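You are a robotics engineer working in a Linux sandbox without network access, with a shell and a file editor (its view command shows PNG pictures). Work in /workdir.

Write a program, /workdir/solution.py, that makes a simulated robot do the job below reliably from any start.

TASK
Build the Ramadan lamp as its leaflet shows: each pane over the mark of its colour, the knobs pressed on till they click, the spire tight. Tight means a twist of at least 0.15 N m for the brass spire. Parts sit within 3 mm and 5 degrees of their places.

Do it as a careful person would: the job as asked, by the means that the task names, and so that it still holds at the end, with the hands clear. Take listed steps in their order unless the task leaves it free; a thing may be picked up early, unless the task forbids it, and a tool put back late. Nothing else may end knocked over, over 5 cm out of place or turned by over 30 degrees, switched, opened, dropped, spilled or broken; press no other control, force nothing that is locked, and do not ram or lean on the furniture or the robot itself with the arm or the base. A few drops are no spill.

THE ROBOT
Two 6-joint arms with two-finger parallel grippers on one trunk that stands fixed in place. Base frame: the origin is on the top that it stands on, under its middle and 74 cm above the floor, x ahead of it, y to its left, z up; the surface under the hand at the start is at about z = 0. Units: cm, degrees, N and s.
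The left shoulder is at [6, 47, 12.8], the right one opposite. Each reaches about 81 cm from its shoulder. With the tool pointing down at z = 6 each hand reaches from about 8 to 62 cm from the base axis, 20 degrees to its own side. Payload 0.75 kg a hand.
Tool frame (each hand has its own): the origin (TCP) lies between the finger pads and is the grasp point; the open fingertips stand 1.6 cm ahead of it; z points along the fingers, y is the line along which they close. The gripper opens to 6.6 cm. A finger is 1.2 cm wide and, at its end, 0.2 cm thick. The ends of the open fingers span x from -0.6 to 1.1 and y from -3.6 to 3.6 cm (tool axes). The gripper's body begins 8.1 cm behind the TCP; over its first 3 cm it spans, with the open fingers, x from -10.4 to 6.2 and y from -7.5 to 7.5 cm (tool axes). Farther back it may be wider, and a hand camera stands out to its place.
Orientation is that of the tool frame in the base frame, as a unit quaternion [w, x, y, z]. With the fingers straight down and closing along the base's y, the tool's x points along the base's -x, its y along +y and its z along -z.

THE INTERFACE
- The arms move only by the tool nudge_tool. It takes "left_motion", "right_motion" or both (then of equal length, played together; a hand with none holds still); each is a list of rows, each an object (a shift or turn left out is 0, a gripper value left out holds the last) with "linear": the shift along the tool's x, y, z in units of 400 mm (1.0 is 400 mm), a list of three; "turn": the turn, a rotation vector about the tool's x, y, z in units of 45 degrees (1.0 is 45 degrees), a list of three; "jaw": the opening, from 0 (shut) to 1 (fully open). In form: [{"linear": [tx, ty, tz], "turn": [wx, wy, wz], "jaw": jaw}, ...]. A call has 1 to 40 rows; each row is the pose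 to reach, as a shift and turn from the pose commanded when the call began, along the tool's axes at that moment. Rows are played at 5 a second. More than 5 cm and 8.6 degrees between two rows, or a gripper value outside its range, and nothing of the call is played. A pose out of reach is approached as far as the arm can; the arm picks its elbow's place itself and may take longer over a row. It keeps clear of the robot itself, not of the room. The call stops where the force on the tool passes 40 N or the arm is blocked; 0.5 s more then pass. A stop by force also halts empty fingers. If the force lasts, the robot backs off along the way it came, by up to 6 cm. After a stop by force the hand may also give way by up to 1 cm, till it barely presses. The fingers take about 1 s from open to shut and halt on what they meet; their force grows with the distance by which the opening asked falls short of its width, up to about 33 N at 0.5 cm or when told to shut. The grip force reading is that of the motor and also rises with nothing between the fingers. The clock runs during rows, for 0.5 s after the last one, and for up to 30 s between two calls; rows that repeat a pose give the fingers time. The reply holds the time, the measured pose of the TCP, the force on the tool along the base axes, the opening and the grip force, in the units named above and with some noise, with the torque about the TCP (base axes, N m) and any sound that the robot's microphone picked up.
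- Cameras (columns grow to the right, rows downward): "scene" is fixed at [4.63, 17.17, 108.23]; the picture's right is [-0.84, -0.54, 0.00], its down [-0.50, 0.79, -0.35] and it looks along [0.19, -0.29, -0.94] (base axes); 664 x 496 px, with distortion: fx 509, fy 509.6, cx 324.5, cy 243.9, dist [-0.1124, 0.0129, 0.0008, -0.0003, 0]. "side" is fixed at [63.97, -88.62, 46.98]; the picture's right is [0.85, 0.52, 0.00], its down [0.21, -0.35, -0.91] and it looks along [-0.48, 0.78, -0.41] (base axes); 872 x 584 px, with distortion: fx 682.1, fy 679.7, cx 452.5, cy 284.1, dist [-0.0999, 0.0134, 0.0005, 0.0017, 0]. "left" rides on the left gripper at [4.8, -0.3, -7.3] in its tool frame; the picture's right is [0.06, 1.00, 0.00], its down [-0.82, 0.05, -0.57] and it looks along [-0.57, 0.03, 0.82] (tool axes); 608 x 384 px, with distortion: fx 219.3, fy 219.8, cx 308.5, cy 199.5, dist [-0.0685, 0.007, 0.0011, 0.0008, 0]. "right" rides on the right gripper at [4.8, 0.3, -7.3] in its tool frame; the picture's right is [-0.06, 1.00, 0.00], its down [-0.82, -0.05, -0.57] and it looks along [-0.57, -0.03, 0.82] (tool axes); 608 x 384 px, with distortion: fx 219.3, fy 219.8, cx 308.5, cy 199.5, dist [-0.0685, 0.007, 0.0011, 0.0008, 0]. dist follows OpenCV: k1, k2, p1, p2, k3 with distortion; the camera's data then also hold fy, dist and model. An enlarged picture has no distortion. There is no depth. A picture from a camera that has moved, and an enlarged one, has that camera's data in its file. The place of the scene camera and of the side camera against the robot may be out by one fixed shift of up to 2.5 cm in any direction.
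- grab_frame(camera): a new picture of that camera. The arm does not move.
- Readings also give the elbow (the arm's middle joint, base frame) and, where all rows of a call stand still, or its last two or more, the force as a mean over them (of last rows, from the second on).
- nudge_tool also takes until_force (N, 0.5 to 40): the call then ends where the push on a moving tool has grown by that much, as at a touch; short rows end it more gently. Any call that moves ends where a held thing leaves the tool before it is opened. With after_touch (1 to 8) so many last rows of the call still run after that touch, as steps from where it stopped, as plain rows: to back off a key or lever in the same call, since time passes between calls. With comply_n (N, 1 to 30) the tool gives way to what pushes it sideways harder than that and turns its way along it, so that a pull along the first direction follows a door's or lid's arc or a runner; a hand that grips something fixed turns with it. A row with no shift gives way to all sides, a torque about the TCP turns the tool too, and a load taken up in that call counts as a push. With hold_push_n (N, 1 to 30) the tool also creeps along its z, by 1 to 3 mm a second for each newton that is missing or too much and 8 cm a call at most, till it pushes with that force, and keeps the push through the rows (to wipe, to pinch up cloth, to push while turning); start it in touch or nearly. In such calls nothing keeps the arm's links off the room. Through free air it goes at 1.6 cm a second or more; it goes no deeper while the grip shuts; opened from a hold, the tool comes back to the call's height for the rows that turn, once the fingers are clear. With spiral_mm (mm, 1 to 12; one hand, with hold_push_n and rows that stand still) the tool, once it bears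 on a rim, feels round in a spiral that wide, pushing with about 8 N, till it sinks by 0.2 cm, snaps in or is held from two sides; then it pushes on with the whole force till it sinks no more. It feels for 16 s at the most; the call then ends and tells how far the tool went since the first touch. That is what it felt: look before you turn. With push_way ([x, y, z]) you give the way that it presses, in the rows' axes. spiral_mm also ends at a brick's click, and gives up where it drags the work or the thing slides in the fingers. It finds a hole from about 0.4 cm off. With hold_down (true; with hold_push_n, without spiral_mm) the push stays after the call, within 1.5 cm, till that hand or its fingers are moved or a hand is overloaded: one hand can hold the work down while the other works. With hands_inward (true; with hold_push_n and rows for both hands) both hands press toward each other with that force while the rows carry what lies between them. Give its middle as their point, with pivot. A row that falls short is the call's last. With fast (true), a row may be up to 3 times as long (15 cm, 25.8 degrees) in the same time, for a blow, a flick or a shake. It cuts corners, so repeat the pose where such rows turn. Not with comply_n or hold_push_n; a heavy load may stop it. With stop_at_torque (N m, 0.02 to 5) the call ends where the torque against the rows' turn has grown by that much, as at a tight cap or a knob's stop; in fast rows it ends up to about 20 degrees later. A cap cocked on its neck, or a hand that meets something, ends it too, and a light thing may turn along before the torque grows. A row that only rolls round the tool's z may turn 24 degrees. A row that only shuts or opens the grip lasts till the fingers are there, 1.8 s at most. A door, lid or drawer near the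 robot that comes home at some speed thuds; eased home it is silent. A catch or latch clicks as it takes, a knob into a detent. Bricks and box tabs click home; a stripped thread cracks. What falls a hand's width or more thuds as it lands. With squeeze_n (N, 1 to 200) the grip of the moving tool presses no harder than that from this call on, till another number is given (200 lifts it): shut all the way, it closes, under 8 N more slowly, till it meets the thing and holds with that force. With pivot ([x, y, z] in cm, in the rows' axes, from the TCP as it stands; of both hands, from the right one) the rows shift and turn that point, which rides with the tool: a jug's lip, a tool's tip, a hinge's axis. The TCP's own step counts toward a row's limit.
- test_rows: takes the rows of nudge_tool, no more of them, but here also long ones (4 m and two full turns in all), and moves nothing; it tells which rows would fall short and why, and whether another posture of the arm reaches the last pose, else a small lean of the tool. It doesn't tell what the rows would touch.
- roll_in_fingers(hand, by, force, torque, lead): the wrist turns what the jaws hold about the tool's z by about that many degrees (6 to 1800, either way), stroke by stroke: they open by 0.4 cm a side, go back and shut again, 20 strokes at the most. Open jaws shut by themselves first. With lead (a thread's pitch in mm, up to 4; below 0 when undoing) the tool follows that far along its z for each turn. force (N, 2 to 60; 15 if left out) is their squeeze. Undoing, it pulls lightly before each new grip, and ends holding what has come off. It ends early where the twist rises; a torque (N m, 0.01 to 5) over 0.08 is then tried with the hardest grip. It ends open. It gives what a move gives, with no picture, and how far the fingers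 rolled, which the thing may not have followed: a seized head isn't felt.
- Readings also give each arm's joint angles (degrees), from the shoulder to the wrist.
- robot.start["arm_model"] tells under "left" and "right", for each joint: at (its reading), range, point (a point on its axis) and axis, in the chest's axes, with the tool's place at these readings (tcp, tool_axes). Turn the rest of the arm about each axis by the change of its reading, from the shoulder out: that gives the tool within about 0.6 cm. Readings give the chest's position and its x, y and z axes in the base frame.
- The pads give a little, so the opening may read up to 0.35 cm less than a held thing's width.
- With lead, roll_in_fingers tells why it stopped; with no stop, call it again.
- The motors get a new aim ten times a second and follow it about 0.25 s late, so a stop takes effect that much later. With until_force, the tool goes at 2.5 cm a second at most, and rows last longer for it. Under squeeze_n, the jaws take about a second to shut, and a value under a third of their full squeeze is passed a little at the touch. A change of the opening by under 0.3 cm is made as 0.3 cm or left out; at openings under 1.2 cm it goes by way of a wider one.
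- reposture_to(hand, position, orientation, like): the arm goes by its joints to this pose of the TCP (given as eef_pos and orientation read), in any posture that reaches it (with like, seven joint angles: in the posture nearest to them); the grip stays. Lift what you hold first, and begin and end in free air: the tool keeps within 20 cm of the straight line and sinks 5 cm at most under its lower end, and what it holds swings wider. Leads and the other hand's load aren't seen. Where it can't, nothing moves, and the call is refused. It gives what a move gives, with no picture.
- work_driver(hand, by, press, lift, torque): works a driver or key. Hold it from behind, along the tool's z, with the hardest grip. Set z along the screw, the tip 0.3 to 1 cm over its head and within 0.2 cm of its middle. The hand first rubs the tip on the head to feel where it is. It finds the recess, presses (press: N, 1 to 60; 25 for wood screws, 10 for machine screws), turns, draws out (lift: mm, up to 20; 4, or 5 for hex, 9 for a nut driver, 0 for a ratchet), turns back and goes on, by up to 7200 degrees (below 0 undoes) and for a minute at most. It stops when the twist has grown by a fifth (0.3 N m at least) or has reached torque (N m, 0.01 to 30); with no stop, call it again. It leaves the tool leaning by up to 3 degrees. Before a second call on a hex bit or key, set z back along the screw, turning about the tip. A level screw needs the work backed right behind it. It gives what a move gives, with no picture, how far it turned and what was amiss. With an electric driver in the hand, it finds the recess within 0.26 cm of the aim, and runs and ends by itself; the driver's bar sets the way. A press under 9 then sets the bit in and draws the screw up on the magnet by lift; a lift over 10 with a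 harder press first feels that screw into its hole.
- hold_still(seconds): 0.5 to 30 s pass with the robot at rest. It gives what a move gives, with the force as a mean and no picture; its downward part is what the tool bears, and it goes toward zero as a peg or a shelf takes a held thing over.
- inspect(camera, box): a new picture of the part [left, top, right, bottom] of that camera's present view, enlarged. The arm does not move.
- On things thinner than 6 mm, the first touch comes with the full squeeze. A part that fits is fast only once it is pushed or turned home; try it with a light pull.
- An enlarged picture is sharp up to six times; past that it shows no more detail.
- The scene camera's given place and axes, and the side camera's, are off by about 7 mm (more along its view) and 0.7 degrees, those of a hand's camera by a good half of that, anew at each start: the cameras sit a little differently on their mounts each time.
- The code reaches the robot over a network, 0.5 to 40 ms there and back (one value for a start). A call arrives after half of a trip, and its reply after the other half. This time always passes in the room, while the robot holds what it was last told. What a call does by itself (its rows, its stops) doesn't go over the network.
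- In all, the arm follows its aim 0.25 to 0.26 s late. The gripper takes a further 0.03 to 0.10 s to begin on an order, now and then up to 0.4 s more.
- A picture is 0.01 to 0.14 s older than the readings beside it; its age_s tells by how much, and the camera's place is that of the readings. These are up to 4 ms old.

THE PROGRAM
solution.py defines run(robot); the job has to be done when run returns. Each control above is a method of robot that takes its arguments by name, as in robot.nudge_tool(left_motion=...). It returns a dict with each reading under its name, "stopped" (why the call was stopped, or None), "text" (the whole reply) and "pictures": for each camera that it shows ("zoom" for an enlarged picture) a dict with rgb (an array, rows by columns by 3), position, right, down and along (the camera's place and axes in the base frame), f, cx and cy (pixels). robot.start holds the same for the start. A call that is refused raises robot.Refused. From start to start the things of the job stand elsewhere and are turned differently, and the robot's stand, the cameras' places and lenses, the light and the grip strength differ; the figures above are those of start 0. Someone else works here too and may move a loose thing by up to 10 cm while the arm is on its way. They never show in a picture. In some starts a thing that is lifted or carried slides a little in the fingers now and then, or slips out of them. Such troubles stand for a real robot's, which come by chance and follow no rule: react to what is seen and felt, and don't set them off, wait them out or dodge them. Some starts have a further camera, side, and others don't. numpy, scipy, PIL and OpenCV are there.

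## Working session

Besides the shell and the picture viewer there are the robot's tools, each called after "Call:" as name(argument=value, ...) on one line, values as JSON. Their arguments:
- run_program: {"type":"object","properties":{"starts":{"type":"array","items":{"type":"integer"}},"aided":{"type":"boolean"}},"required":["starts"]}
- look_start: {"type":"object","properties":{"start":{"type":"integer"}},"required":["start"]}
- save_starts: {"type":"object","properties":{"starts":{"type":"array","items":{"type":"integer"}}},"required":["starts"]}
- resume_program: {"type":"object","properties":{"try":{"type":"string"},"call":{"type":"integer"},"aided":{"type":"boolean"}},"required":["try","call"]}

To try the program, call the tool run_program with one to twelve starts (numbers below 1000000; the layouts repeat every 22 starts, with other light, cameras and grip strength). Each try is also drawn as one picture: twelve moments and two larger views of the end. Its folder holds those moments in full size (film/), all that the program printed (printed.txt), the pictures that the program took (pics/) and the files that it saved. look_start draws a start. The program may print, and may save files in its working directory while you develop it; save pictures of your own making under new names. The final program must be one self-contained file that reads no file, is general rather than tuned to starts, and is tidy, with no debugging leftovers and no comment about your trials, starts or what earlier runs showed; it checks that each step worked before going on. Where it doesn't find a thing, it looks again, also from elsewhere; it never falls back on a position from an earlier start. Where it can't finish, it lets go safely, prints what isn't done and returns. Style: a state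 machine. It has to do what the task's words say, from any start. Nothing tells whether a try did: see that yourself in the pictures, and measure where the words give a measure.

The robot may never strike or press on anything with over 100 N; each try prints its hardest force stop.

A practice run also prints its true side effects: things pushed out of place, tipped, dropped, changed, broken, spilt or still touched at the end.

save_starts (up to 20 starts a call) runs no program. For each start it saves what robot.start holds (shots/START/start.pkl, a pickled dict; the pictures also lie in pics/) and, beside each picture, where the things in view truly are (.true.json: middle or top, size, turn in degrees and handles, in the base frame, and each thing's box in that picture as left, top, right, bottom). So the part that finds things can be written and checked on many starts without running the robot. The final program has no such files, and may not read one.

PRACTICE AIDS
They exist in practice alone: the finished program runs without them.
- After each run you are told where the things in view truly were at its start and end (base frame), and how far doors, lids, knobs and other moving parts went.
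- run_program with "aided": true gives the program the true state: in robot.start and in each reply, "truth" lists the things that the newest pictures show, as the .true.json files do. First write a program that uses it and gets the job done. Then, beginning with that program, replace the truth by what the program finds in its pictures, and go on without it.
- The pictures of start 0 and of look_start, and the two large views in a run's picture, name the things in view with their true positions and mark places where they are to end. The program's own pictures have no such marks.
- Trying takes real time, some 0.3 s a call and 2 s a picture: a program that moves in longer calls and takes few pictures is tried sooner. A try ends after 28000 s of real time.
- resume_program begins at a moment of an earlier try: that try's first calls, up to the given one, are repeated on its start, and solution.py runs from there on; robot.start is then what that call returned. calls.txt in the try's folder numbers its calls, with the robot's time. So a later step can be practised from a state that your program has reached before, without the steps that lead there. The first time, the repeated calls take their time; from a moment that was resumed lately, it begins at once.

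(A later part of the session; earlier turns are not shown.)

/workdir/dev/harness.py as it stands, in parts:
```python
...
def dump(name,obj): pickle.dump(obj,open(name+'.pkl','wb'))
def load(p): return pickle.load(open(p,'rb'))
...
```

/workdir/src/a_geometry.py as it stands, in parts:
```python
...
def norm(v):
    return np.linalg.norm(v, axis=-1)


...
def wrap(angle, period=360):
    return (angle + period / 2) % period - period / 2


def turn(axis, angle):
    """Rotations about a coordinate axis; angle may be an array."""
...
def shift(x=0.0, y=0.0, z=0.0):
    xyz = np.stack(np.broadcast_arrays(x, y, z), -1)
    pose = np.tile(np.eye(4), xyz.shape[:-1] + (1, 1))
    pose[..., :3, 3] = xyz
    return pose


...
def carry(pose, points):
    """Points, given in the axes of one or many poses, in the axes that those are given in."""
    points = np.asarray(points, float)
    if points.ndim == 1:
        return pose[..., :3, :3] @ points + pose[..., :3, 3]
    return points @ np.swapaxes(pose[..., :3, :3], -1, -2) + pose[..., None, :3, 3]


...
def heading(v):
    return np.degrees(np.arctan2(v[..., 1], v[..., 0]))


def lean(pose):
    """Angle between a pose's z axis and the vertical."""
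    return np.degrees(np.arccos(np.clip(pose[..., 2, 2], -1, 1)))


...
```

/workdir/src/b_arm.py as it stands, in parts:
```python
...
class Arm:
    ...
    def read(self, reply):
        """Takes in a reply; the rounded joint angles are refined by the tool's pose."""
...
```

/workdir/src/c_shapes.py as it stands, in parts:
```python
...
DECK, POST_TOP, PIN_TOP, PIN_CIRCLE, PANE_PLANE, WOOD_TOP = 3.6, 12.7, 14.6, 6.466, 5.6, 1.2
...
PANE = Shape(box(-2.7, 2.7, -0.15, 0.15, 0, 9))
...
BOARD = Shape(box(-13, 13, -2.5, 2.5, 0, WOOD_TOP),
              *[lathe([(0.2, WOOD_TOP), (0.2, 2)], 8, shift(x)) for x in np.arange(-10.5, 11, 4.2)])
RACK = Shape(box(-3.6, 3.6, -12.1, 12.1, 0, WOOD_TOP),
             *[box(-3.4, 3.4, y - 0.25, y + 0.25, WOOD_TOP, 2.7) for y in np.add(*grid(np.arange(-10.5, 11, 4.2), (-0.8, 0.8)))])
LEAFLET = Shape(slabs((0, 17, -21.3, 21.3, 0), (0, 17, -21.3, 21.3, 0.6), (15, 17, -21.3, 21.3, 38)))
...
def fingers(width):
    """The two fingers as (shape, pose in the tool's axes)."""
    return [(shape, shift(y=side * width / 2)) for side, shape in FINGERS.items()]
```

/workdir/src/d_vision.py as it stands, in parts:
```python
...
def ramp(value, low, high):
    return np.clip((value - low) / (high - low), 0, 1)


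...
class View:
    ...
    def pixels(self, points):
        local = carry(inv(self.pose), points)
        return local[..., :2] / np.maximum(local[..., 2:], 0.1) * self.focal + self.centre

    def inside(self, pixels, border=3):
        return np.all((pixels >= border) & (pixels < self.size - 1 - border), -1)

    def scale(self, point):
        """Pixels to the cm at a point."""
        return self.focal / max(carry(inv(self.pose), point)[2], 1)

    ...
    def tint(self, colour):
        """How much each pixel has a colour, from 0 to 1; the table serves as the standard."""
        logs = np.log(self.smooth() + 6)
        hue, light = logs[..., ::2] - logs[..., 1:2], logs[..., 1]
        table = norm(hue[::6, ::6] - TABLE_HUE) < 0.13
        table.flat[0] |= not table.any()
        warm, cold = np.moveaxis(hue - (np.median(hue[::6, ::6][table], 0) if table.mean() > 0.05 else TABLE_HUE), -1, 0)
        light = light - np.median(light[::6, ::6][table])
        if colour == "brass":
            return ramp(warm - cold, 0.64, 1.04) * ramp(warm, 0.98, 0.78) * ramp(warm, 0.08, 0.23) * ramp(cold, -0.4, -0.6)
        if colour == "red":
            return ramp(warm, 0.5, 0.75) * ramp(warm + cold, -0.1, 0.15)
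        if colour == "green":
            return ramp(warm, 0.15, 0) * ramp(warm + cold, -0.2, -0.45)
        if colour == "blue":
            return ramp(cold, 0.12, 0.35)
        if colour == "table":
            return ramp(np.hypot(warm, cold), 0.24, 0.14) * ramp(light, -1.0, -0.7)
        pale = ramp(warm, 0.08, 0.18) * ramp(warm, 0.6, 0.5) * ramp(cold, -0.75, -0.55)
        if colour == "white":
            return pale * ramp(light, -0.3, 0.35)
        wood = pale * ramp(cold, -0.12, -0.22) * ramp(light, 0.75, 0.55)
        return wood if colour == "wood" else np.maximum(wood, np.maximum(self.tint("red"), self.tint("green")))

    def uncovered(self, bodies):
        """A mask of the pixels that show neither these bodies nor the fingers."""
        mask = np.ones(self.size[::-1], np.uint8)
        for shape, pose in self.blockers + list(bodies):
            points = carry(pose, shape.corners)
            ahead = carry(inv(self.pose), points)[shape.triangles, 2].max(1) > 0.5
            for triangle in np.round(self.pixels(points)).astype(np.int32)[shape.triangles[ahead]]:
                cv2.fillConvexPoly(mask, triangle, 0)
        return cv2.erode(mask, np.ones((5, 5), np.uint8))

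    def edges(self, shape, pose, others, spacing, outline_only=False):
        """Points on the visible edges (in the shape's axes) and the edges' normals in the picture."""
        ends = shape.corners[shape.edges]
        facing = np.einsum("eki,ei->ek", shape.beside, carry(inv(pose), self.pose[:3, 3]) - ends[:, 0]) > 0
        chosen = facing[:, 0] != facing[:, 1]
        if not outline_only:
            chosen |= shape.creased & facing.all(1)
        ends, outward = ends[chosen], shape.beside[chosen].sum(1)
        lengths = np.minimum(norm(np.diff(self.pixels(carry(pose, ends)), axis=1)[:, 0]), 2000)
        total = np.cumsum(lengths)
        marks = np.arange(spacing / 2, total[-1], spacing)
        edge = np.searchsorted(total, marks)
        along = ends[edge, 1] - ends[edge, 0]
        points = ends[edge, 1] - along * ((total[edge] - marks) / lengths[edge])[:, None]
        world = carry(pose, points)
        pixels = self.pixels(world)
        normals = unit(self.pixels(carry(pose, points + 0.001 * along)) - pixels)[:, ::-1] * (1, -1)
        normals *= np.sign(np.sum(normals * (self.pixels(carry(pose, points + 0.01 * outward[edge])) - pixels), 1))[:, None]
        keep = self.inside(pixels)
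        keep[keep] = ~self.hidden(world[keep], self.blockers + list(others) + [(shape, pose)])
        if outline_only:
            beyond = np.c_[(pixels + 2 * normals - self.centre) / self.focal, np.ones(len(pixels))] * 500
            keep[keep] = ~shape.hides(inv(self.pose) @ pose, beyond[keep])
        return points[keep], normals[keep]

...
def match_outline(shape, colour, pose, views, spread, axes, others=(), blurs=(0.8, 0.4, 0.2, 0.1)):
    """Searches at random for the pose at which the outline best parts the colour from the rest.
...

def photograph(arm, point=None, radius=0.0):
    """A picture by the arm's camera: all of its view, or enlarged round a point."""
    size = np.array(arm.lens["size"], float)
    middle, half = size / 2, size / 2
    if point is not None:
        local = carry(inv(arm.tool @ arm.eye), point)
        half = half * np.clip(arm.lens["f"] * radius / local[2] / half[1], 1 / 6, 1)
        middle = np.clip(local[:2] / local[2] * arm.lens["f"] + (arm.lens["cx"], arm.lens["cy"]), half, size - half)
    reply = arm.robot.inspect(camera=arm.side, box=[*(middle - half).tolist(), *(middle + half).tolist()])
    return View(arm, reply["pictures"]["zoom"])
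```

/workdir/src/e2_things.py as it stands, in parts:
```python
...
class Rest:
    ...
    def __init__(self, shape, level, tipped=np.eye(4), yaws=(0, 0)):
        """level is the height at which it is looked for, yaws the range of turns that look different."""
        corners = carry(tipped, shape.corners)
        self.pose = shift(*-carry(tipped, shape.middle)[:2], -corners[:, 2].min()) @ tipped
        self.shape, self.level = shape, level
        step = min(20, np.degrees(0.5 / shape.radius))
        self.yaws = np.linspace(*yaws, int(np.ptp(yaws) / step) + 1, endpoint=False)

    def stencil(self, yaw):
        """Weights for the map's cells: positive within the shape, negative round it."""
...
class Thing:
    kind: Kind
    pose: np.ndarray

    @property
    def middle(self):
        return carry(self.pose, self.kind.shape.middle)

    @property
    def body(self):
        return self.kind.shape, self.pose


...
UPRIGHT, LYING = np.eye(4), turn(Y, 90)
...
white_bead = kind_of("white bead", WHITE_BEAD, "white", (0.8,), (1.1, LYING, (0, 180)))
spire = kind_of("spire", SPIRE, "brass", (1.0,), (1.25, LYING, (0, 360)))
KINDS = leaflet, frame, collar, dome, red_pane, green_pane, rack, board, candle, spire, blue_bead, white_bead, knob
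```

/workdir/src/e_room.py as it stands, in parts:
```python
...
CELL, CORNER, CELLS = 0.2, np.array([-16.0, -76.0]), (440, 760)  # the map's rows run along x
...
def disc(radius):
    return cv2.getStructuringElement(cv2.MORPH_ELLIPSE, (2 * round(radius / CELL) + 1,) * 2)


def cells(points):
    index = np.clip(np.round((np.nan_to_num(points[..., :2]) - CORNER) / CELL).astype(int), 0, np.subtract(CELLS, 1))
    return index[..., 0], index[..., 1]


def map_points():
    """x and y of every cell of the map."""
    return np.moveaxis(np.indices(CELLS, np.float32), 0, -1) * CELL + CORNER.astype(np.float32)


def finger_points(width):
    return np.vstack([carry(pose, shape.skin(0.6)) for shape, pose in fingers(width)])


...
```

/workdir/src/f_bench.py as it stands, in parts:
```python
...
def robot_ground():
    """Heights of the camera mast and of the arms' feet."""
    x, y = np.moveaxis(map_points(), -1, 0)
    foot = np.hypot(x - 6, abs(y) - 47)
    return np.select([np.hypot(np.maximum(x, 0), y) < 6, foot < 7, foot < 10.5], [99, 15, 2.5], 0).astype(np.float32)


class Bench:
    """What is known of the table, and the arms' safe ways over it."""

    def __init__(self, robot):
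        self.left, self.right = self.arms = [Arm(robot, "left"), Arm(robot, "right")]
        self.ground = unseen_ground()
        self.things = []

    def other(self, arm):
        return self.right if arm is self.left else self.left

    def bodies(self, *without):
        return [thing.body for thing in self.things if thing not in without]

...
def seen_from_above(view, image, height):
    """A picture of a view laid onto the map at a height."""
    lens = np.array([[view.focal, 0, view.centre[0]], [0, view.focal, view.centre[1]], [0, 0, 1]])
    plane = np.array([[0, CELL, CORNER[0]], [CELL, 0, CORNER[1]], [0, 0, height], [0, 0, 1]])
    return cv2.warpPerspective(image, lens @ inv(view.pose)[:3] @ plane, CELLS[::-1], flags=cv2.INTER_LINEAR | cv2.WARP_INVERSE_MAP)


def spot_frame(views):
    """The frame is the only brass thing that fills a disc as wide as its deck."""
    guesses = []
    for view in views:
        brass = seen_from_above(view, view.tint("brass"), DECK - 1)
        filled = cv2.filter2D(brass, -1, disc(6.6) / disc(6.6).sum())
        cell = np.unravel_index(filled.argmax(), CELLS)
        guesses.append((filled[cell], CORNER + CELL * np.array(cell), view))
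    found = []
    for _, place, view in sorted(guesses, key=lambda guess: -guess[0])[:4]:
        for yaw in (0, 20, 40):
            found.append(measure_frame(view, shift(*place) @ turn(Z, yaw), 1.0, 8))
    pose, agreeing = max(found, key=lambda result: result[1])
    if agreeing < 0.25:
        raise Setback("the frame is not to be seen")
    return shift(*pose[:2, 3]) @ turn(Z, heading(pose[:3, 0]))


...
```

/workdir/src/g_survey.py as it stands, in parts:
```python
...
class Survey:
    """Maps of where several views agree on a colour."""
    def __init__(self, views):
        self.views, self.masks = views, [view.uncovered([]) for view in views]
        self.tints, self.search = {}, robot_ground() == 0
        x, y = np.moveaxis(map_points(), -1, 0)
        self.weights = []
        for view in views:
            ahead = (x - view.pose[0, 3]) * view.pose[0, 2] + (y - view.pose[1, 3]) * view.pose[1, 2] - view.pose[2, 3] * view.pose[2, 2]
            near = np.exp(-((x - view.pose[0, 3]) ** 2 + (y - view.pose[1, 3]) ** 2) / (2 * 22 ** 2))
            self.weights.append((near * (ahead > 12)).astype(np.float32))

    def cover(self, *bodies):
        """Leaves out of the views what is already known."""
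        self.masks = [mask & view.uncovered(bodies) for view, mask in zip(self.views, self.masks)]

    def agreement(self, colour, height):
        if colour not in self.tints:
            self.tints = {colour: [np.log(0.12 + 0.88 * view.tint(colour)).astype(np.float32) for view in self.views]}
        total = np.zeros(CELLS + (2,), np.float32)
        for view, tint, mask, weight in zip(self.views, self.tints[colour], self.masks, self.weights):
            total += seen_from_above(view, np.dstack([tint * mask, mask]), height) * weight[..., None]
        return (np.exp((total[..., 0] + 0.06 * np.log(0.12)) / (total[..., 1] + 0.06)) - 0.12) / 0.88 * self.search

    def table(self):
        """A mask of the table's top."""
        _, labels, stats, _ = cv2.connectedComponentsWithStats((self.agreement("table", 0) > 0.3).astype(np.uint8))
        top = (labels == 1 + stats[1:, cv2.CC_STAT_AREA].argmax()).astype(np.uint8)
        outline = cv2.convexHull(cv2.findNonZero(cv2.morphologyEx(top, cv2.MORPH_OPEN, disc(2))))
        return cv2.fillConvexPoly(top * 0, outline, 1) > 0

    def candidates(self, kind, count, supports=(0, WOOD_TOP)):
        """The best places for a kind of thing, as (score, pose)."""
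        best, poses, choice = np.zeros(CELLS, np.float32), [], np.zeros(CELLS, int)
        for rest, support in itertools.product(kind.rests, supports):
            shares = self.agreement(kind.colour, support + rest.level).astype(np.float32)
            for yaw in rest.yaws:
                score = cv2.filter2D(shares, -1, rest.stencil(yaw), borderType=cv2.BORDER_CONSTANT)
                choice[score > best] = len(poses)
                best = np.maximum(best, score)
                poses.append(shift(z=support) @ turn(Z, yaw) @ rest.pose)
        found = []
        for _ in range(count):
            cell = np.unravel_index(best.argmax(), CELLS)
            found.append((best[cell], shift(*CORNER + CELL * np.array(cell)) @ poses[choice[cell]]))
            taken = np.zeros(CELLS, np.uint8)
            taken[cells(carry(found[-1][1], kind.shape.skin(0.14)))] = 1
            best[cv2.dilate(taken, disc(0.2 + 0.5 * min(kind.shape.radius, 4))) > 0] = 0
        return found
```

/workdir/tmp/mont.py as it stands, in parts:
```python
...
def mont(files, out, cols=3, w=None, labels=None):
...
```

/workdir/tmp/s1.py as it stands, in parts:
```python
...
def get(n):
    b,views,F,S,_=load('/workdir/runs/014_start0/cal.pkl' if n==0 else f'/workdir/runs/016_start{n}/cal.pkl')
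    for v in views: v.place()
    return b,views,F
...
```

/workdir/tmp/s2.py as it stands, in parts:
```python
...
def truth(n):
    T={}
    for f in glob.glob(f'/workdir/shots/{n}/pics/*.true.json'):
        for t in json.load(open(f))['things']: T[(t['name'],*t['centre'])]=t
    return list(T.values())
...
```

View /workdir/tmp/a.png

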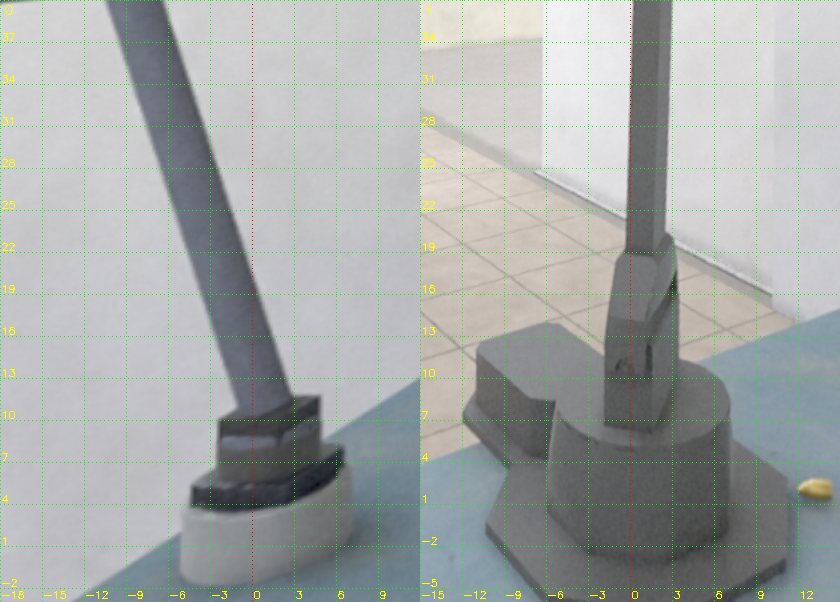

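```bash
cd /workdir; python - <<'E'
p='src/f_bench.py'; s=open(p).read()
a=s.index('    foot = np.hypot'); b=s.index('class Bench')
s=s[:a]+'''    mast, foot = np.hypot(np.maximum(x, 0), y), np.hypot(np.maximum(x - 6, 0), abs(y) - 47)
    return np.select([mast < 2.6, mast < 3.7, mast < 4.9, (foot < 5.5) & (x > 0), foot < 6.9, foot < 10.6],
                     [99, 12, 7, 21, 9.5, 1.0], 0).astype(np.float32)


'''+s[b:]
open(p,'w').write(s)
p='src/e2_things.py'; s=open(p).read()
s=s.replace('(1.25, LYING, (0, 360)))','(1.25, LYING, (0, 360)), (1.1, turn(Y, 112.5), (0, 360)))')
s=s.replace('red_pane, green_pane, rack, board, candle','red_pane, green_pane, board, rack, candle')
s=s.replace('''        self.yaws = np.linspace(*yaws, int(np.ptp(yaws) / step) + 1, endpoint=False)
''','''        self.yaws = np.linspace(*yaws, int(np.ptp(yaws) / step) + 1, endpoint=False)
        self.few_yaws = np.linspace(*yaws, int(np.ptp(yaws) / 61) + 1, endpoint=False)
''')
s=s.replace('''    @property
    def body(self):''','''    @property
    def support(self):
        """The height of its lowest point."""
        return carry(self.pose, self.kind.shape.corners)[:, 2].min()

    @property
    def body(self):''')
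s=s.replace('KINDS = leaflet, frame','FITTINGS = leaflet, board, rack\nKINDS = leaflet, frame')
open(p,'w').write(s)
p='src/g_survey.py'; s=open(p).read()
s=s.replace('robot_ground() == 0','robot_ground() < 2')
s=s.replace('def candidates(self, kind, count, supports=(0, WOOD_TOP)):','def candidates(self, kind):')
s=s.replace('"""The best places for a kind of thing, as (score, pose)."""','"""Likely poses for a kind of thing, the best first."""')
s=s.replace('itertools.product(kind.rests, supports)','itertools.product(kind.rests, (0,) if kind in (frame, *FITTINGS) else (0, WOOD_TOP))')
a=s.index('        found = []\n')
s=s[:a]+'''        while best.max() > 0.22:
            cell = np.unravel_index(best.argmax(), CELLS)
            pose = shift(*CORNER + CELL * np.array(cell)) @ poses[choice[cell]]
            self.score = best.max()
            yield pose
            best[footprint(kind.shape, pose, 0.2 + 0.5 * min(kind.shape.radius, 4))] = 0

    def nearest_views(self, point, count):
        def shows(view, mask):
            pixel = view.pixels(point)
            return view.inside(pixel, 8) and mask[int(pixel[1]), int(pixel[0])]
        showing = [view for view, mask in zip(self.views, self.masks) if shows(view, mask)]
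        return sorted(showing, key=lambda view: norm(view.pose[:3, 3] - point))[:count]


def footprint(shape, pose, margin):
    """A mask of the map's cells under a shape and within a margin of it."""
    outline = cv2.convexHull(np.transpose(cells(carry(pose, shape.corners)))[:, ::-1].astype(np.int32))
    return cv2.dilate(cv2.fillConvexPoly(np.zeros(CELLS, np.uint8), outline, 1), disc(margin)) > 0


def recognise(thing, views, others, doubt, afresh=False):
    """Fits a resting thing to the views; afresh, in every way that it may lie. Gives its pose and the contrast."""
    kind, guesses = thing.kind, [thing.pose]
    spread = np.array([doubt, doubt, 0.3 * doubt * (len(views) > 1), 0, 0, 40 * doubt / kind.shape.radius])
    if afresh:
        guesses += [shift(*thing.middle[:2], thing.support) @ turn(Z, yaw) @ rest.pose for rest in kind.rests for yaw in rest.few_yaws]
        tried = [match_outline(kind.shape, kind.colour, pose, views, spread + (0, 0, 0, 0, 0, 10), shift(*carry(pose, kind.shape.middle)),
                               others, (0.4, 0.15)) for pose in guesses]
        guesses = [pose for pose, _ in sorted(tried, key=lambda result: -result[1])[:2]]
    blurs = [blur for blur in (0.8, 0.4, 0.2, 0.1) if blur <= max(doubt, 0.2)]
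    return max((match_outline(kind.shape, kind.colour, pose, views, spread, shift(*carry(pose, kind.shape.middle)), others, blurs)
                for pose in guesses), key=lambda result: result[1])


def take_stock(bench, views):
    """Adds to the bench the things that the views show and that it lacks."""
    survey = Survey(views)
    if bench.table is None:
        bench.table = survey.table()
    survey.search &= bench.table
    survey.cover(*[thing.body for thing in bench.things if thing.kind not in (board, rack)])
    for kind in KINDS:
        if not bench.lacks(kind):
            continue
        for pose in itertools.islice(survey.candidates(kind), kind.count + 3):
            thing = Thing(kind, pose)
            near = survey.nearest_views(thing.middle, 4)
            c = 1
            if kind.shape not in (PANE, LEAFLET):
                thing.pose, c = recognise(thing, near, bench.bodies(), 0.4, kind.shape.radius < 3)
            thing.note = (survey.score, c)
            if c > 0.3:
                bench.things.append(thing)
                if kind in (board, rack):
                    survey.search &= ~footprint(*thing.body, 0) | (kind is rack) | True
                else:
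                    survey.cover(thing.body)
            if not bench.lacks(kind):
                break
'''
s=s.replace("""                if kind in (board, rack):
                    survey.search &= ~footprint(*thing.body, 0) | (kind is rack) | True
                else:
                    survey.cover""","""                if kind not in (board, rack):
                    survey.cover""")
s=s.replace('''            thing = Thing(kind, pose)
''','''            thing = Thing(kind, pose)
            if any(other.kind is not kind and other.kind in FITTINGS and norm(other.middle - thing.middle) < 5
                   for other in bench.things if kind in FITTINGS):
                continue
''')
open(p,'w').write(s)
p='src/f_bench.py'; s=open(p).read()
s=s.replace('''        self.things = []
''','''        self.table = None  # a mask of its top on the map
        self.things = []

    def lacks(self, kind):
        return kind.count - sum(thing.kind is kind for thing in self.things)
''')
open(p,'w').write(s)
E
cat > tmp/s3.py <<'E'
from s2 import *
from g_survey import *
for n in map(int,sys.argv[1:]):
    b,views,F=get(n); T=truth(n); off=F[:3,3]-np.r_[[t for t in T if 'frame' in t['name']][0]['centre'][:2],0]
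    b.table=None; b.things=[Thing(frame,F)]
    t0=time.time(); take_stock(b,views); s='== %d %.0fs lacks %s'%(n,time.time()-t0,[k.name for k in KINDS if b.lacks(k)])
    for t in b.things[1:]:
        c=[x for x in T if t.kind.name in x['name'] and norm(t.middle-off-x['centre'])<2.5]; e=''
        if c:
            e='e%.1f'%norm(t.middle-off-c[0]['centre'])
            if t.kind is knob: e+='/%.0f'%wrap(heading(t.pose[:3,2])-90-c[0]['yaw'])
        s+=' | %s %.2f %.2f %s'%(t.kind.name[:3],*t.note,e)+(' l%.0f'%lean(t.pose) if lean(t.pose)>1 else '')+(' z%.1f'%t.support if abs(t.support)>.3 else '')
    print(s.replace(' 0.',' .')); dump(f'/workdir/tmp/bench{n}',(b,F))
E
cd tmp; (python s3.py 0 1 2 3 4 5 > o1.txt 2>&1 &) ; python s3.py 6 7 8 9 10 11 > o2.txt 2>&1; sleep 8; cat o1.txt o2.txt
```

```text
== 0 28s lacks ['dome'] | lea .52 1.00  | col .89 .57 e0.1 z1.2 | red .58 1.00 e0.2 z1.2 | red .57 1.00 e0.4 z1.2 | red .47 1.00 e0.1 z1.2 | gre .60 1.00 e0.2 z1.2 | gre .52 1.00 e0.3 z1.2 | gre .52 1.00 e0.0 z1.2 | boa .91 .61  | rac .60 .46  | can .78 .53 e0.2 | spi .60 .36  l90 | blu .88 .58 e0.3 | whi .84 .57 e0.2 | kno .79 .44  z0.7 | kno .67 .44 e0.2/6 l90 | kno .64 .46 e0.6/-85 | kno .60 .43 e0.4/78 | kno .59 .45  | kno .58 .42 e0.3/-1 l90
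== 1 23s lacks ['dome'] | lea .41 1.00  | col .90 .56 e0.0 z1.2 | red .58 1.00 e0.3 z1.2 | red .55 1.00 e0.1 z1.2 | red .51 1.00 e1.2 | gre .65 1.00 e0.2 z1.2 | gre .60 1.00 e0.2 z1.2 | gre .46 1.00 e0.2 z1.2 | boa .89 .53  | rac .59 .44  | can .73 .52 e0.2 | spi .60 .38  l90 | blu .84 .54 e0.2 | whi .80 .54 e0.1 | kno .74 .50 e0.3/-40 l90 z1.0 | kno .73 .45  | kno .67 .45 e0.6/28 | kno .65 .45 e0.0/1 l90 | kno .63 .45 e0.1/-1 l90 | kno .58 .41  l90
== 2 24s lacks ['dome'] | lea .57 1.00  | col .89 .55 e0.2 z1.2 | red .55 1.00 e1.2 | red .48 1.00 e0.1 z1.2 | red .48 1.00 e1.2 | gre .66 1.00 e0.2 z1.2 | gre .51 1.00 e0.2 z1.2 | gre .46 1.00 e1.2 z1.2 | boa .92 .60  | rac .51 .36  | can .79 .47 e0.2 | spi .61 .35  l90 | blu .85 .52 e0.2 | whi .78 .59 e0.4 | kno .57 .40 e0.4/-0 l90 z-0.4 | kno .54 .46  z-0.4 | kno .53 .42 e0.4/-79 | kno .51 .43 e0.2/-0 l90 | kno .51 .42  l90 | kno .46 .40 e0.4/-4 l90 z-0.4
== 3 23s lacks ['dome'] | lea .50 1.00  | col .87 .48 e0.1 z1.1 | red .58 1.00 e0.3 z1.2 | red .57 1.00 e1.2 | red .46 1.00 e0.2 z1.2 | gre .57 1.00 e0.2 z1.2 | gre .57 1.00 e0.0 z1.2 | gre .54 1.00 e0.2 z1.2 | boa .90 .56  | rac .62 .45  | can .75 .44 e0.4 | spi .63 .41  l90 | blu .84 .56 e0.2 | whi .77 .56 e0.1 | kno .86 .55 e0.2/1 l90 z1.2 | kno .70 .46  l90 | kno .65 .39 e0.2/-0 l90 | kno .61 .44 e0.5/-107 | kno .59 .41  l90 | kno .57 .43 e0.8/-90
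== 4 23s lacks ['dome', 'rack'] | lea .45 1.00  | col .89 .55 e0.2 z1.2 | red .63 1.00 e0.4 z1.2 | red .61 1.00 e0.5 z1.2 | red .55 1.00 e0.2 z1.2 | gre .64 1.00 e1.3 | gre .54 1.00 e0.1 z1.2 | gre .48 1.00 e1.2 | boa .93 .62  | can .79 .62 e0.2 | spi .64 .36  l90 | blu .88 .58 e0.2 | whi .74 .59 e0.3 | kno .68 .49 e0.1/-2 l90 | kno .67 .43 e0.1/4 l90 | kno .67 .45  l90 | kno .66 .41 e0.1/-2 l90 | kno .64 .42  | kno .63 .45 e0.4/-2 l90 z-0.4
== 5 22s lacks ['dome'] | lea .41 1.00  | col .90 .57 e0.2 z1.1 | red .52 1.00 e1.2 | red .45 1.00 e0.1 z1.2 | red .41 1.00 e1.2 | gre .70 1.00 e0.1 z1.2 | gre .62 1.00 e0.0 z1.2 | gre .60 1.00 e0.2 z1.2 | boa .90 .59  | rac .60 .45  | can .80 .56 e0.2 | spi .61 .39  l90 | blu .83 .55 e0.2 | whi .81 .60 e0.2 | kno .74 .50 e0.1/-179 l90 | kno .69 .45 e0.1/-1 l90 | kno .66 .43  | kno .62 .44  l90 | kno .58 .42 e0.2/-2 l90 | kno .58 .40 e0.1/2 l90
== 6 27s lacks ['rack', 'knob'] | lea .46 1.00  | col .89 .55 e0.2 z1.2 | dom .81 .31 e1.0 z-0.6 | red .59 1.00 e1.2 | red .53 1.00 e0.4 z1.2 | red .50 1.00 e0.2 z1.2 | gre .64 1.00 e0.2 z1.2 | gre .64 1.00 e0.1 z1.2 | gre .47 1.00 e0.2 z1.2 | boa .91 .60  | can .82 .49 e0.2 | spi .63 .34  l113 | blu .88 .56 e0.2 | whi .83 .54 e0.2 | kno .78 .54  l90 z1.1 | kno .61 .47 e0.6/-97 | kno .57 .45  l90 | kno .57 .44 e0.2/2 l90 | kno .57 .44 e0.2/-2 l90
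== 7 22s lacks ['dome'] | lea .57 1.00  | col .88 .52 e0.2 z1.3 | red .67 1.00 e0.6 z1.2 | red .56 1.00 e0.6 z1.2 | red .50 1.00 e0.3 z1.2 | gre .60 1.00 e0.4 z1.2 | gre .59 1.00 e0.4 z1.2 | gre .58 1.00 e1.3 | boa .89 .58  | rac .64 .48  | can .77 .54 e0.2 | spi .59 .37  l90 | blu .84 .55 e0.3 | whi .76 .58 e0.6 | kno .83 .56  l90 z1.2 | kno .64 .42 e0.3/2 l90 | kno .63 .43 e0.1/1 l90 | kno .63 .44 e0.3/-1 l90 | kno .63 .44  | kno .58 .45 e0.3/-1 l90
== 8 23s lacks [] | lea .41 1.00  | col .88 .53 e0.3 z1.2 | dom .80 .33 e0.9 z-0.6 | red .69 1.00 e0.3 z1.2 | red .60 1.00 e0.1 z1.2 | red .56 1.00 e0.1 z1.2 | gre .62 1.00 e0.4 z1.2 | gre .61 1.00 e0.1 z1.2 | gre .59 1.00 e0.1 z1.2 | boa .92 .57  | rac .64 .46  | can .76 .47 e0.3 z0.3 | spi .57 .38  l90 | blu .83 .49 e0.5 l90 | whi .79 .60 e0.1 | kno .75 .49 e0.1/-1 l90 | kno .72 .44 e0.8/-35 | kno .67 .43  l90 | kno .64 .43 e0.3/4 l90 | kno .64 .37 e0.4/-2 l90 | kno .57 .41  l90
== 9 23s lacks ['dome', 'rack'] | lea .59 1.00  | col .87 .56 e0.2 z1.1 | red .50 1.00 e0.1 z1.2 | red .47 1.00 e0.2 z1.2 | red .40 1.00 e0.1 z1.2 | gre .70 1.00 e0.2 z1.2 | gre .51 1.00 e0.2 z1.2 | gre .50 1.00 e0.3 z1.2 | boa .92 .59  | can .79 .55 e0.1 | spi .59 .30  l112 | blu .87 .56 e0.1 | whi .82 .59 e0.0 | kno .80 .53 e0.2/-46 l90 z1.0 | kno .61 .41  l90 | kno .61 .45 e0.6/80 | kno .59 .32 e0.3/0 l90 | kno .56 .37 e0.3/-66 z-0.4 | kno .53 .38  z-0.4
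== 10 24s lacks ['dome', 'knob'] | lea .60 1.00  | col .88 .54 e0.1 z1.2 | red .50 1.00 e0.1 z1.2 | red .45 1.00 e0.2 z1.2 | red .35 1.00 e0.2 z1.2 | gre .73 1.00 e0.2 z1.2 | gre .62 1.00 e0.1 z1.2 | gre .58 1.00 e0.4 z1.2 | boa .94 .59  | rac .62 .35  | can .78 .46 e0.2 | spi .56 .31  l90 | blu .83 .50 e0.1 | whi .80 .53 e0.2 | kno .67 .45 e0.1/-1 l90 | kno .67 .42 e0.2/-2 l90 | kno .66 .48 e0.1/-1 l90 | kno .66 .44  l90 | kno .61 .41 e0.1/-1 l90
== 11 25s lacks ['dome', 'knob'] | lea .47 1.00  | col .88 .52 e0.4 z0.9 | red .63 1.00 e0.3 z1.2 | red .48 1.00 e0.2 z1.2 | red .44 1.00 e0.5 z1.2 | gre .68 1.00 e0.3 z1.2 | gre .61 1.00 e0.3 z1.2 | gre .50 1.00 e0.3 z1.2 | boa .87 .57  z-0.5 | rac .61 .43  | can .79 .56 e0.4 | spi .59 .37  l90 | blu .84 .51 e0.1 | whi .80 .57 e0.3 | kno .76 .50  l90 z0.7 | kno .57 .46 e0.2/2 l90 | kno .55 .40 e0.2/0 l90 | kno .54 .44 e0.4/-10 z-0.4 | kno .50 .37 e0.5/3 l90 z-0.4
```

```bash
cd /workdir; python - <<'E'
p='src/d_vision.py'; s=open(p).read()
a=s.index('    def uncovered('); b=s.index('    def edges(')
s=s[:a]+'''    def silhouette(self, bodies):
        mask = np.zeros(self.size[::-1], np.uint8)
        for shape, pose in bodies:
            local = carry(inv(self.pose) @ pose, shape.corners)
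            corners = local[shape.triangles]
            showing = (corners[..., 2].max(1) > 0.5) & (np.linalg.det(corners) < 0)
            for triangle in np.round(8 * self.pixels(carry(pose, shape.corners))).astype(np.int32)[shape.triangles[showing]]:
                cv2.fillConvexPoly(mask, triangle, 1, shift=3)
        return mask

    def uncovered(self, bodies):
        """A mask of the pixels that show neither these bodies nor the fingers."""
        return 1 - cv2.dilate(self.silhouette(self.blockers + list(bodies)), np.ones((5, 5), np.uint8))

'''+s[b:]
s=s.replace('''def photograph(''','''def overlap(shape, colour, poses, views, others=()):
    """For each pose, how well the shape's silhouette and the patch of its colour coincide, from 0 to 1."""
    common, either = np.zeros(len(poses)), np.full(len(poses), 1e-6)
    for view in views:
        masks = [view.silhouette([(shape, pose)]) for pose in poses]
        reach = 2 * int(0.4 * view.scale(carry(poses[0], shape.middle))) + 3
        window = (cv2.dilate(np.max(masks, 0), np.ones((reach, reach), np.uint8)) & view.uncovered(others)) > 0
        tint, area = view.tint(colour)[window], view.scale(carry(poses[0], shape.middle)) ** 2
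        common += [np.minimum(mask[window], tint).sum() / area for mask in masks]
        either += [np.maximum(mask[window], tint).sum() / area for mask in masks]
    return common / either


def photograph(''')
s=s.replace(' * ramp(warm, 0.08, 0.23) * ramp(cold, -0.4, -0.6)',' * ramp(warm, 0.08, 0.23)')
open(p,'w').write(s)
p='src/g_survey.py'; s=open(p).read()
a=s.index('def recognise(')
s=s[:a]+'''def recognise(thing, views, others, doubt, afresh=False):
    """Fits a resting thing to the views; afresh, in every way that it may lie. Gives its pose and the overlap."""
    kind, poses = thing.kind, [thing.pose]

    def fit(pose, blurs, yaw_doubt):
        spread = np.array([doubt, doubt, 0, 0, 0, yaw_doubt])
        return match_outline(kind.shape, kind.colour, pose, views, spread, shift(*carry(pose, kind.shape.middle)), others, blurs)[0]

    alike = [(shape, pose) for shape, pose in others if shape not in (BOARD, RACK)]
    if afresh:
        poses += [shift(*thing.middle[:2], thing.support) @ turn(Z, yaw) @ rest.pose for rest in kind.rests for yaw in rest.few_yaws]
        poses = np.array([fit(pose, (0.3,), 20) for pose in poses])
        poses = poses[np.argsort(-overlap(kind.shape, kind.colour, poses, views, alike))[:3]]
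    blurs = [blur for blur in (0.8, 0.4, 0.2, 0.1) if blur <= max(doubt, 0.2)]
    poses = [fit(pose, blurs, 30 * doubt / kind.shape.radius) for pose in poses]
    overlaps = overlap(kind.shape, kind.colour, poses, views, alike)
    return poses[overlaps.argmax()], overlaps.max()


def take_stock(bench, views):
    """Adds to the bench the things that the views show and that it lacks."""
    survey, first = Survey(views), bench.table is None
    if first:
        bench.table = survey.table()
    survey.search &= bench.table
    survey.cover(*[thing.body for thing in bench.things if thing.kind not in (board, rack)])
    for kind in filter(bench.lacks, KINDS):
        for pose in itertools.islice(survey.candidates(kind), kind.count + 3):
            thing, fits = Thing(kind, pose), 1
            if kind is rack and any(norm(other.middle - thing.middle) < 8 for other in bench.things if other.kind is board):
                continue
            if kind not in (collar, *FITTINGS):
                bench.set_down(thing)
            if kind.shape not in (PANE, LEAFLET, RACK):
                thing.pose, fits = recognise(thing, survey.nearest_views(thing.middle, 3), bench.bodies(), 0.3, kind.shape.radius < 3)
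            thing.note = (survey.score, fits)
            if fits > 0.4:
                bench.things.append(thing)
                if kind not in (board, rack):
                    survey.cover(thing.body)
            if not bench.lacks(kind):
                break
    if first:
        bench.ground = robot_ground()
        wood = cv2.morphologyEx((survey.agreement("wood", 1.1) > 0.35).astype(np.uint8), cv2.MORPH_OPEN, disc(0.4)) > 0
        for thing in bench.things:
            if thing.kind is collar and thing.support > 0.5:
                bench.ground[footprint(*thing.body, 0) | wood & footprint(*thing.body, 4)] = WOOD_TOP
        off_table = cv2.dilate(bench.table.astype(np.uint8), disc(3)) == 0
        bench.ground[off_table & (map_points()[..., 0] > 18)] = 99
'''
s=s.replace('while best.max() > 0.22','while best.max() > 0.28')
a=s.index('def footprint('); b=s.index('def recognise(')
fp=s[a:b]; s=s[:a]+s[b:]
open(p,'w').write(s)
p='src/e_room.py'; s=open(p).read()
s=s.replace('def finger_points(',fp+'def finger_points(')
open(p,'w').write(s)
p='src/e2_things.py'; s=open(p).read()
s=s.replace('leaflet, frame, collar, dome, red_pane, green_pane, board, rack, candle','leaflet, frame, collar, dome, board, rack, red_pane, green_pane, candle')
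open(p,'w').write(s)
p='src/f_bench.py'; s=open(p).read()
s=s.replace('''    def other(self''','''    def set_down(self, thing):
        """Gives a thing the height of the top that lies under it."""
        cell = cells(thing.middle)
        on_wood = any(footprint(*other.body, 0)[cell] for other in self.things if other.kind in (board, rack))
        thing.pose = shift(z=(WOOD_TOP if on_wood else robot_ground()[cell]) - thing.support) @ thing.pose

    def other(self''')
open(p,'w').write(s)
E
cd tmp; sed -i "s/for t in b.things\[1:\]:/for t in [t for t in b.things[1:] if t.kind in (knob,spire,dome,rack,blue_bead,white_bead,candle) and (t.note[1]<.65 or t.kind in (knob,spire))]:/" s3.py; (python s3.py 0 1 2 3 4 5 > o1.txt 2>&1 &) ; python s3.py 6 7 8 9 10 11 > o2.txt 2>&1; sleep 8; cat o1.txt o2.txt
```

```text
== 0 28s lacks [] | spi .62 .63  l90 | kno .74 .73  l90 z1.2 | kno .70 .70 e0.1/3 l90 | kno .67 .69 e0.8/-85 | kno .65 .64 e0.7/78 | kno .63 .63  | kno .61 .63 e0.1/2 l90
== 1 22s lacks [] | spi .62 .64  l90 | kno .76 .74 e0.1/-39 l90 z1.2 | kno .75 .69  | kno .70 .68 e0.7/28 | kno .68 .67 e0.1/1 l90 | kno .66 .69 e0.1/-1 l90 | kno .61 .64 
== 2 22s lacks [] | spi .62 .64  l90 | kno .60 .64 e0.3/-7 l90 | kno .59 .66  | kno .57 .60 e0.3/175 l90 | kno .56 .63 e0.1/-1 l90 | kno .55 .64  l90 | kno .51 .59 e0.2/1 l90
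== 3 21s lacks [] | spi .65 .69  l90 | kno .79 .73 e0.2/1 l90 z1.2 | kno .73 .67  l90 | kno .69 .65 e0.2/1 l90 | kno .64 .69 e0.6/-107 | kno .63 .63  l90 | kno .61 .66 e0.7/-90
== 4 20s lacks [] | spi .65 .63  l90 | kno .71 .68 e0.1/-1 l90 | kno .70 .68 e0.2/3 l90 | kno .70 .69  | kno .68 .65 e0.1/-1 l90 | kno .67 .61  l90 | kno .65 .66 e0.7/-119
== 5 21s lacks [] | spi .63 .64  l90 | kno .72 .66 e0.1/-2 l90 | kno .71 .73 e0.1/-176 l90 | kno .70 .68  | kno .65 .66  | kno .62 .60 e0.8/-139 | kno .62 .57 e0.1/0 l90
== 6 28s lacks ['knob'] | spi .64 .66  l90 | kno .72 .70  l90 z1.2 | kno .65 .74 e0.7/-97 | kno .62 .62 e0.2/-2 l90 | kno .62 .67 e0.8/75 | kno .61 .62  l90
== 7 21s lacks [] | spi .61 .65  l90 | kno .77 .73  l90 z1.2 | kno .68 .58 e0.7/-23 | kno .67 .63 e0.1/1 l90 | kno .66 .63  | kno .66 .66 e0.3/1 l90 | kno .62 .63 e0.2/-3 l90
== 8 22s lacks [] | spi .59 .64  l90 | kno .77 .75 e0.1/-2 l90 | kno .75 .62 e0.7/-35 | kno .68 .69  l90 | kno .68 .71 e0.1/3 l90 | kno .66 .70 e0.2/2 l90 | kno .61 .62 
== 9 21s lacks [] | spi .61 .59  l112 | kno .78 .72 e0.1/-44 l90 z1.2 | kno .65 .67  | kno .65 .66 e0.8/80 | kno .63 .48 e0.7/61 | kno .60 .66 e0.7/-66 | kno .60 .61 
== 10 20s lacks ['knob'] | spi .59 .59  l90 | kno .71 .66 e0.1/-3 l90 | kno .70 .68 e0.7/131 | kno .69 .73 e0.7/78 | kno .69 .63  | kno .65 .58 e0.7/-151
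== 11 21s lacks [] | spi .61 .63  l90 | kno .74 .72  l90 z1.2 | kno .62 .70 e0.2/3 l90 | kno .59 .60 e0.5/171 l90 | kno .58 .60 e0.2/1 l90 | kno .54 .63 e0.4/-1 l90 | kno .46 .53  l90
```

```bash
cd /workdir/tmp; cat > s4.py <<'E'
from s2 import *
from g_survey import *
def mosaic(b,views,things=True):
    P=map_points(); best=np.full(CELLS,1e9); im=np.zeros(CELLS+(3,),np.uint8)
    for v in views:
        m=seen_from_above(v,v.uncovered([]),0.5)>0
        m&=carry(inv(v.pose),np.dstack([P,0*P[...,0]]))[...,2]>1
        d=norm(P-v.pose[:2,3]); d[~m]=1e9
        w=seen_from_above(v,bgr(v),0.5); im[d<best]=w[d<best]; best=np.minimum(best,d)
    for t in b.things: im[cv2.morphologyEx(footprint(*t.body,.4).astype(np.uint8),cv2.MORPH_GRADIENT,np.ones((2,2)))>0]=(255,0,255)
    im[cv2.morphologyEx(b.ground,cv2.MORPH_GRADIENT,np.ones((2,2)))>0]=(0,255,255)
    return im[::-1,::-1].copy()
if __name__=='__main__':
    mont([mosaic(load(f'bench{n}.pkl')[0],get(n)[1]) for n in map(int,sys.argv[1:])],'a.png',2,760)
E
python s4.py 6 10 11 9; python - <<'E'
from s2 import *
for n in (6,10): print([t['centre'] for t in truth(n) if 'knob' in t['name']])
E
```

```text
[[39.9, -16.4, 0.6], [12.5, -6.6, 0.6], [21.5, -15.4, 0.6], [-2.2, -27.9, 0.6]]
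[[31.2, -17.7, 0.6], [42.7, 6.4, 0.6], [31.6, -4.7, 0.6], [15.7, -8.5, 0.6]]
```

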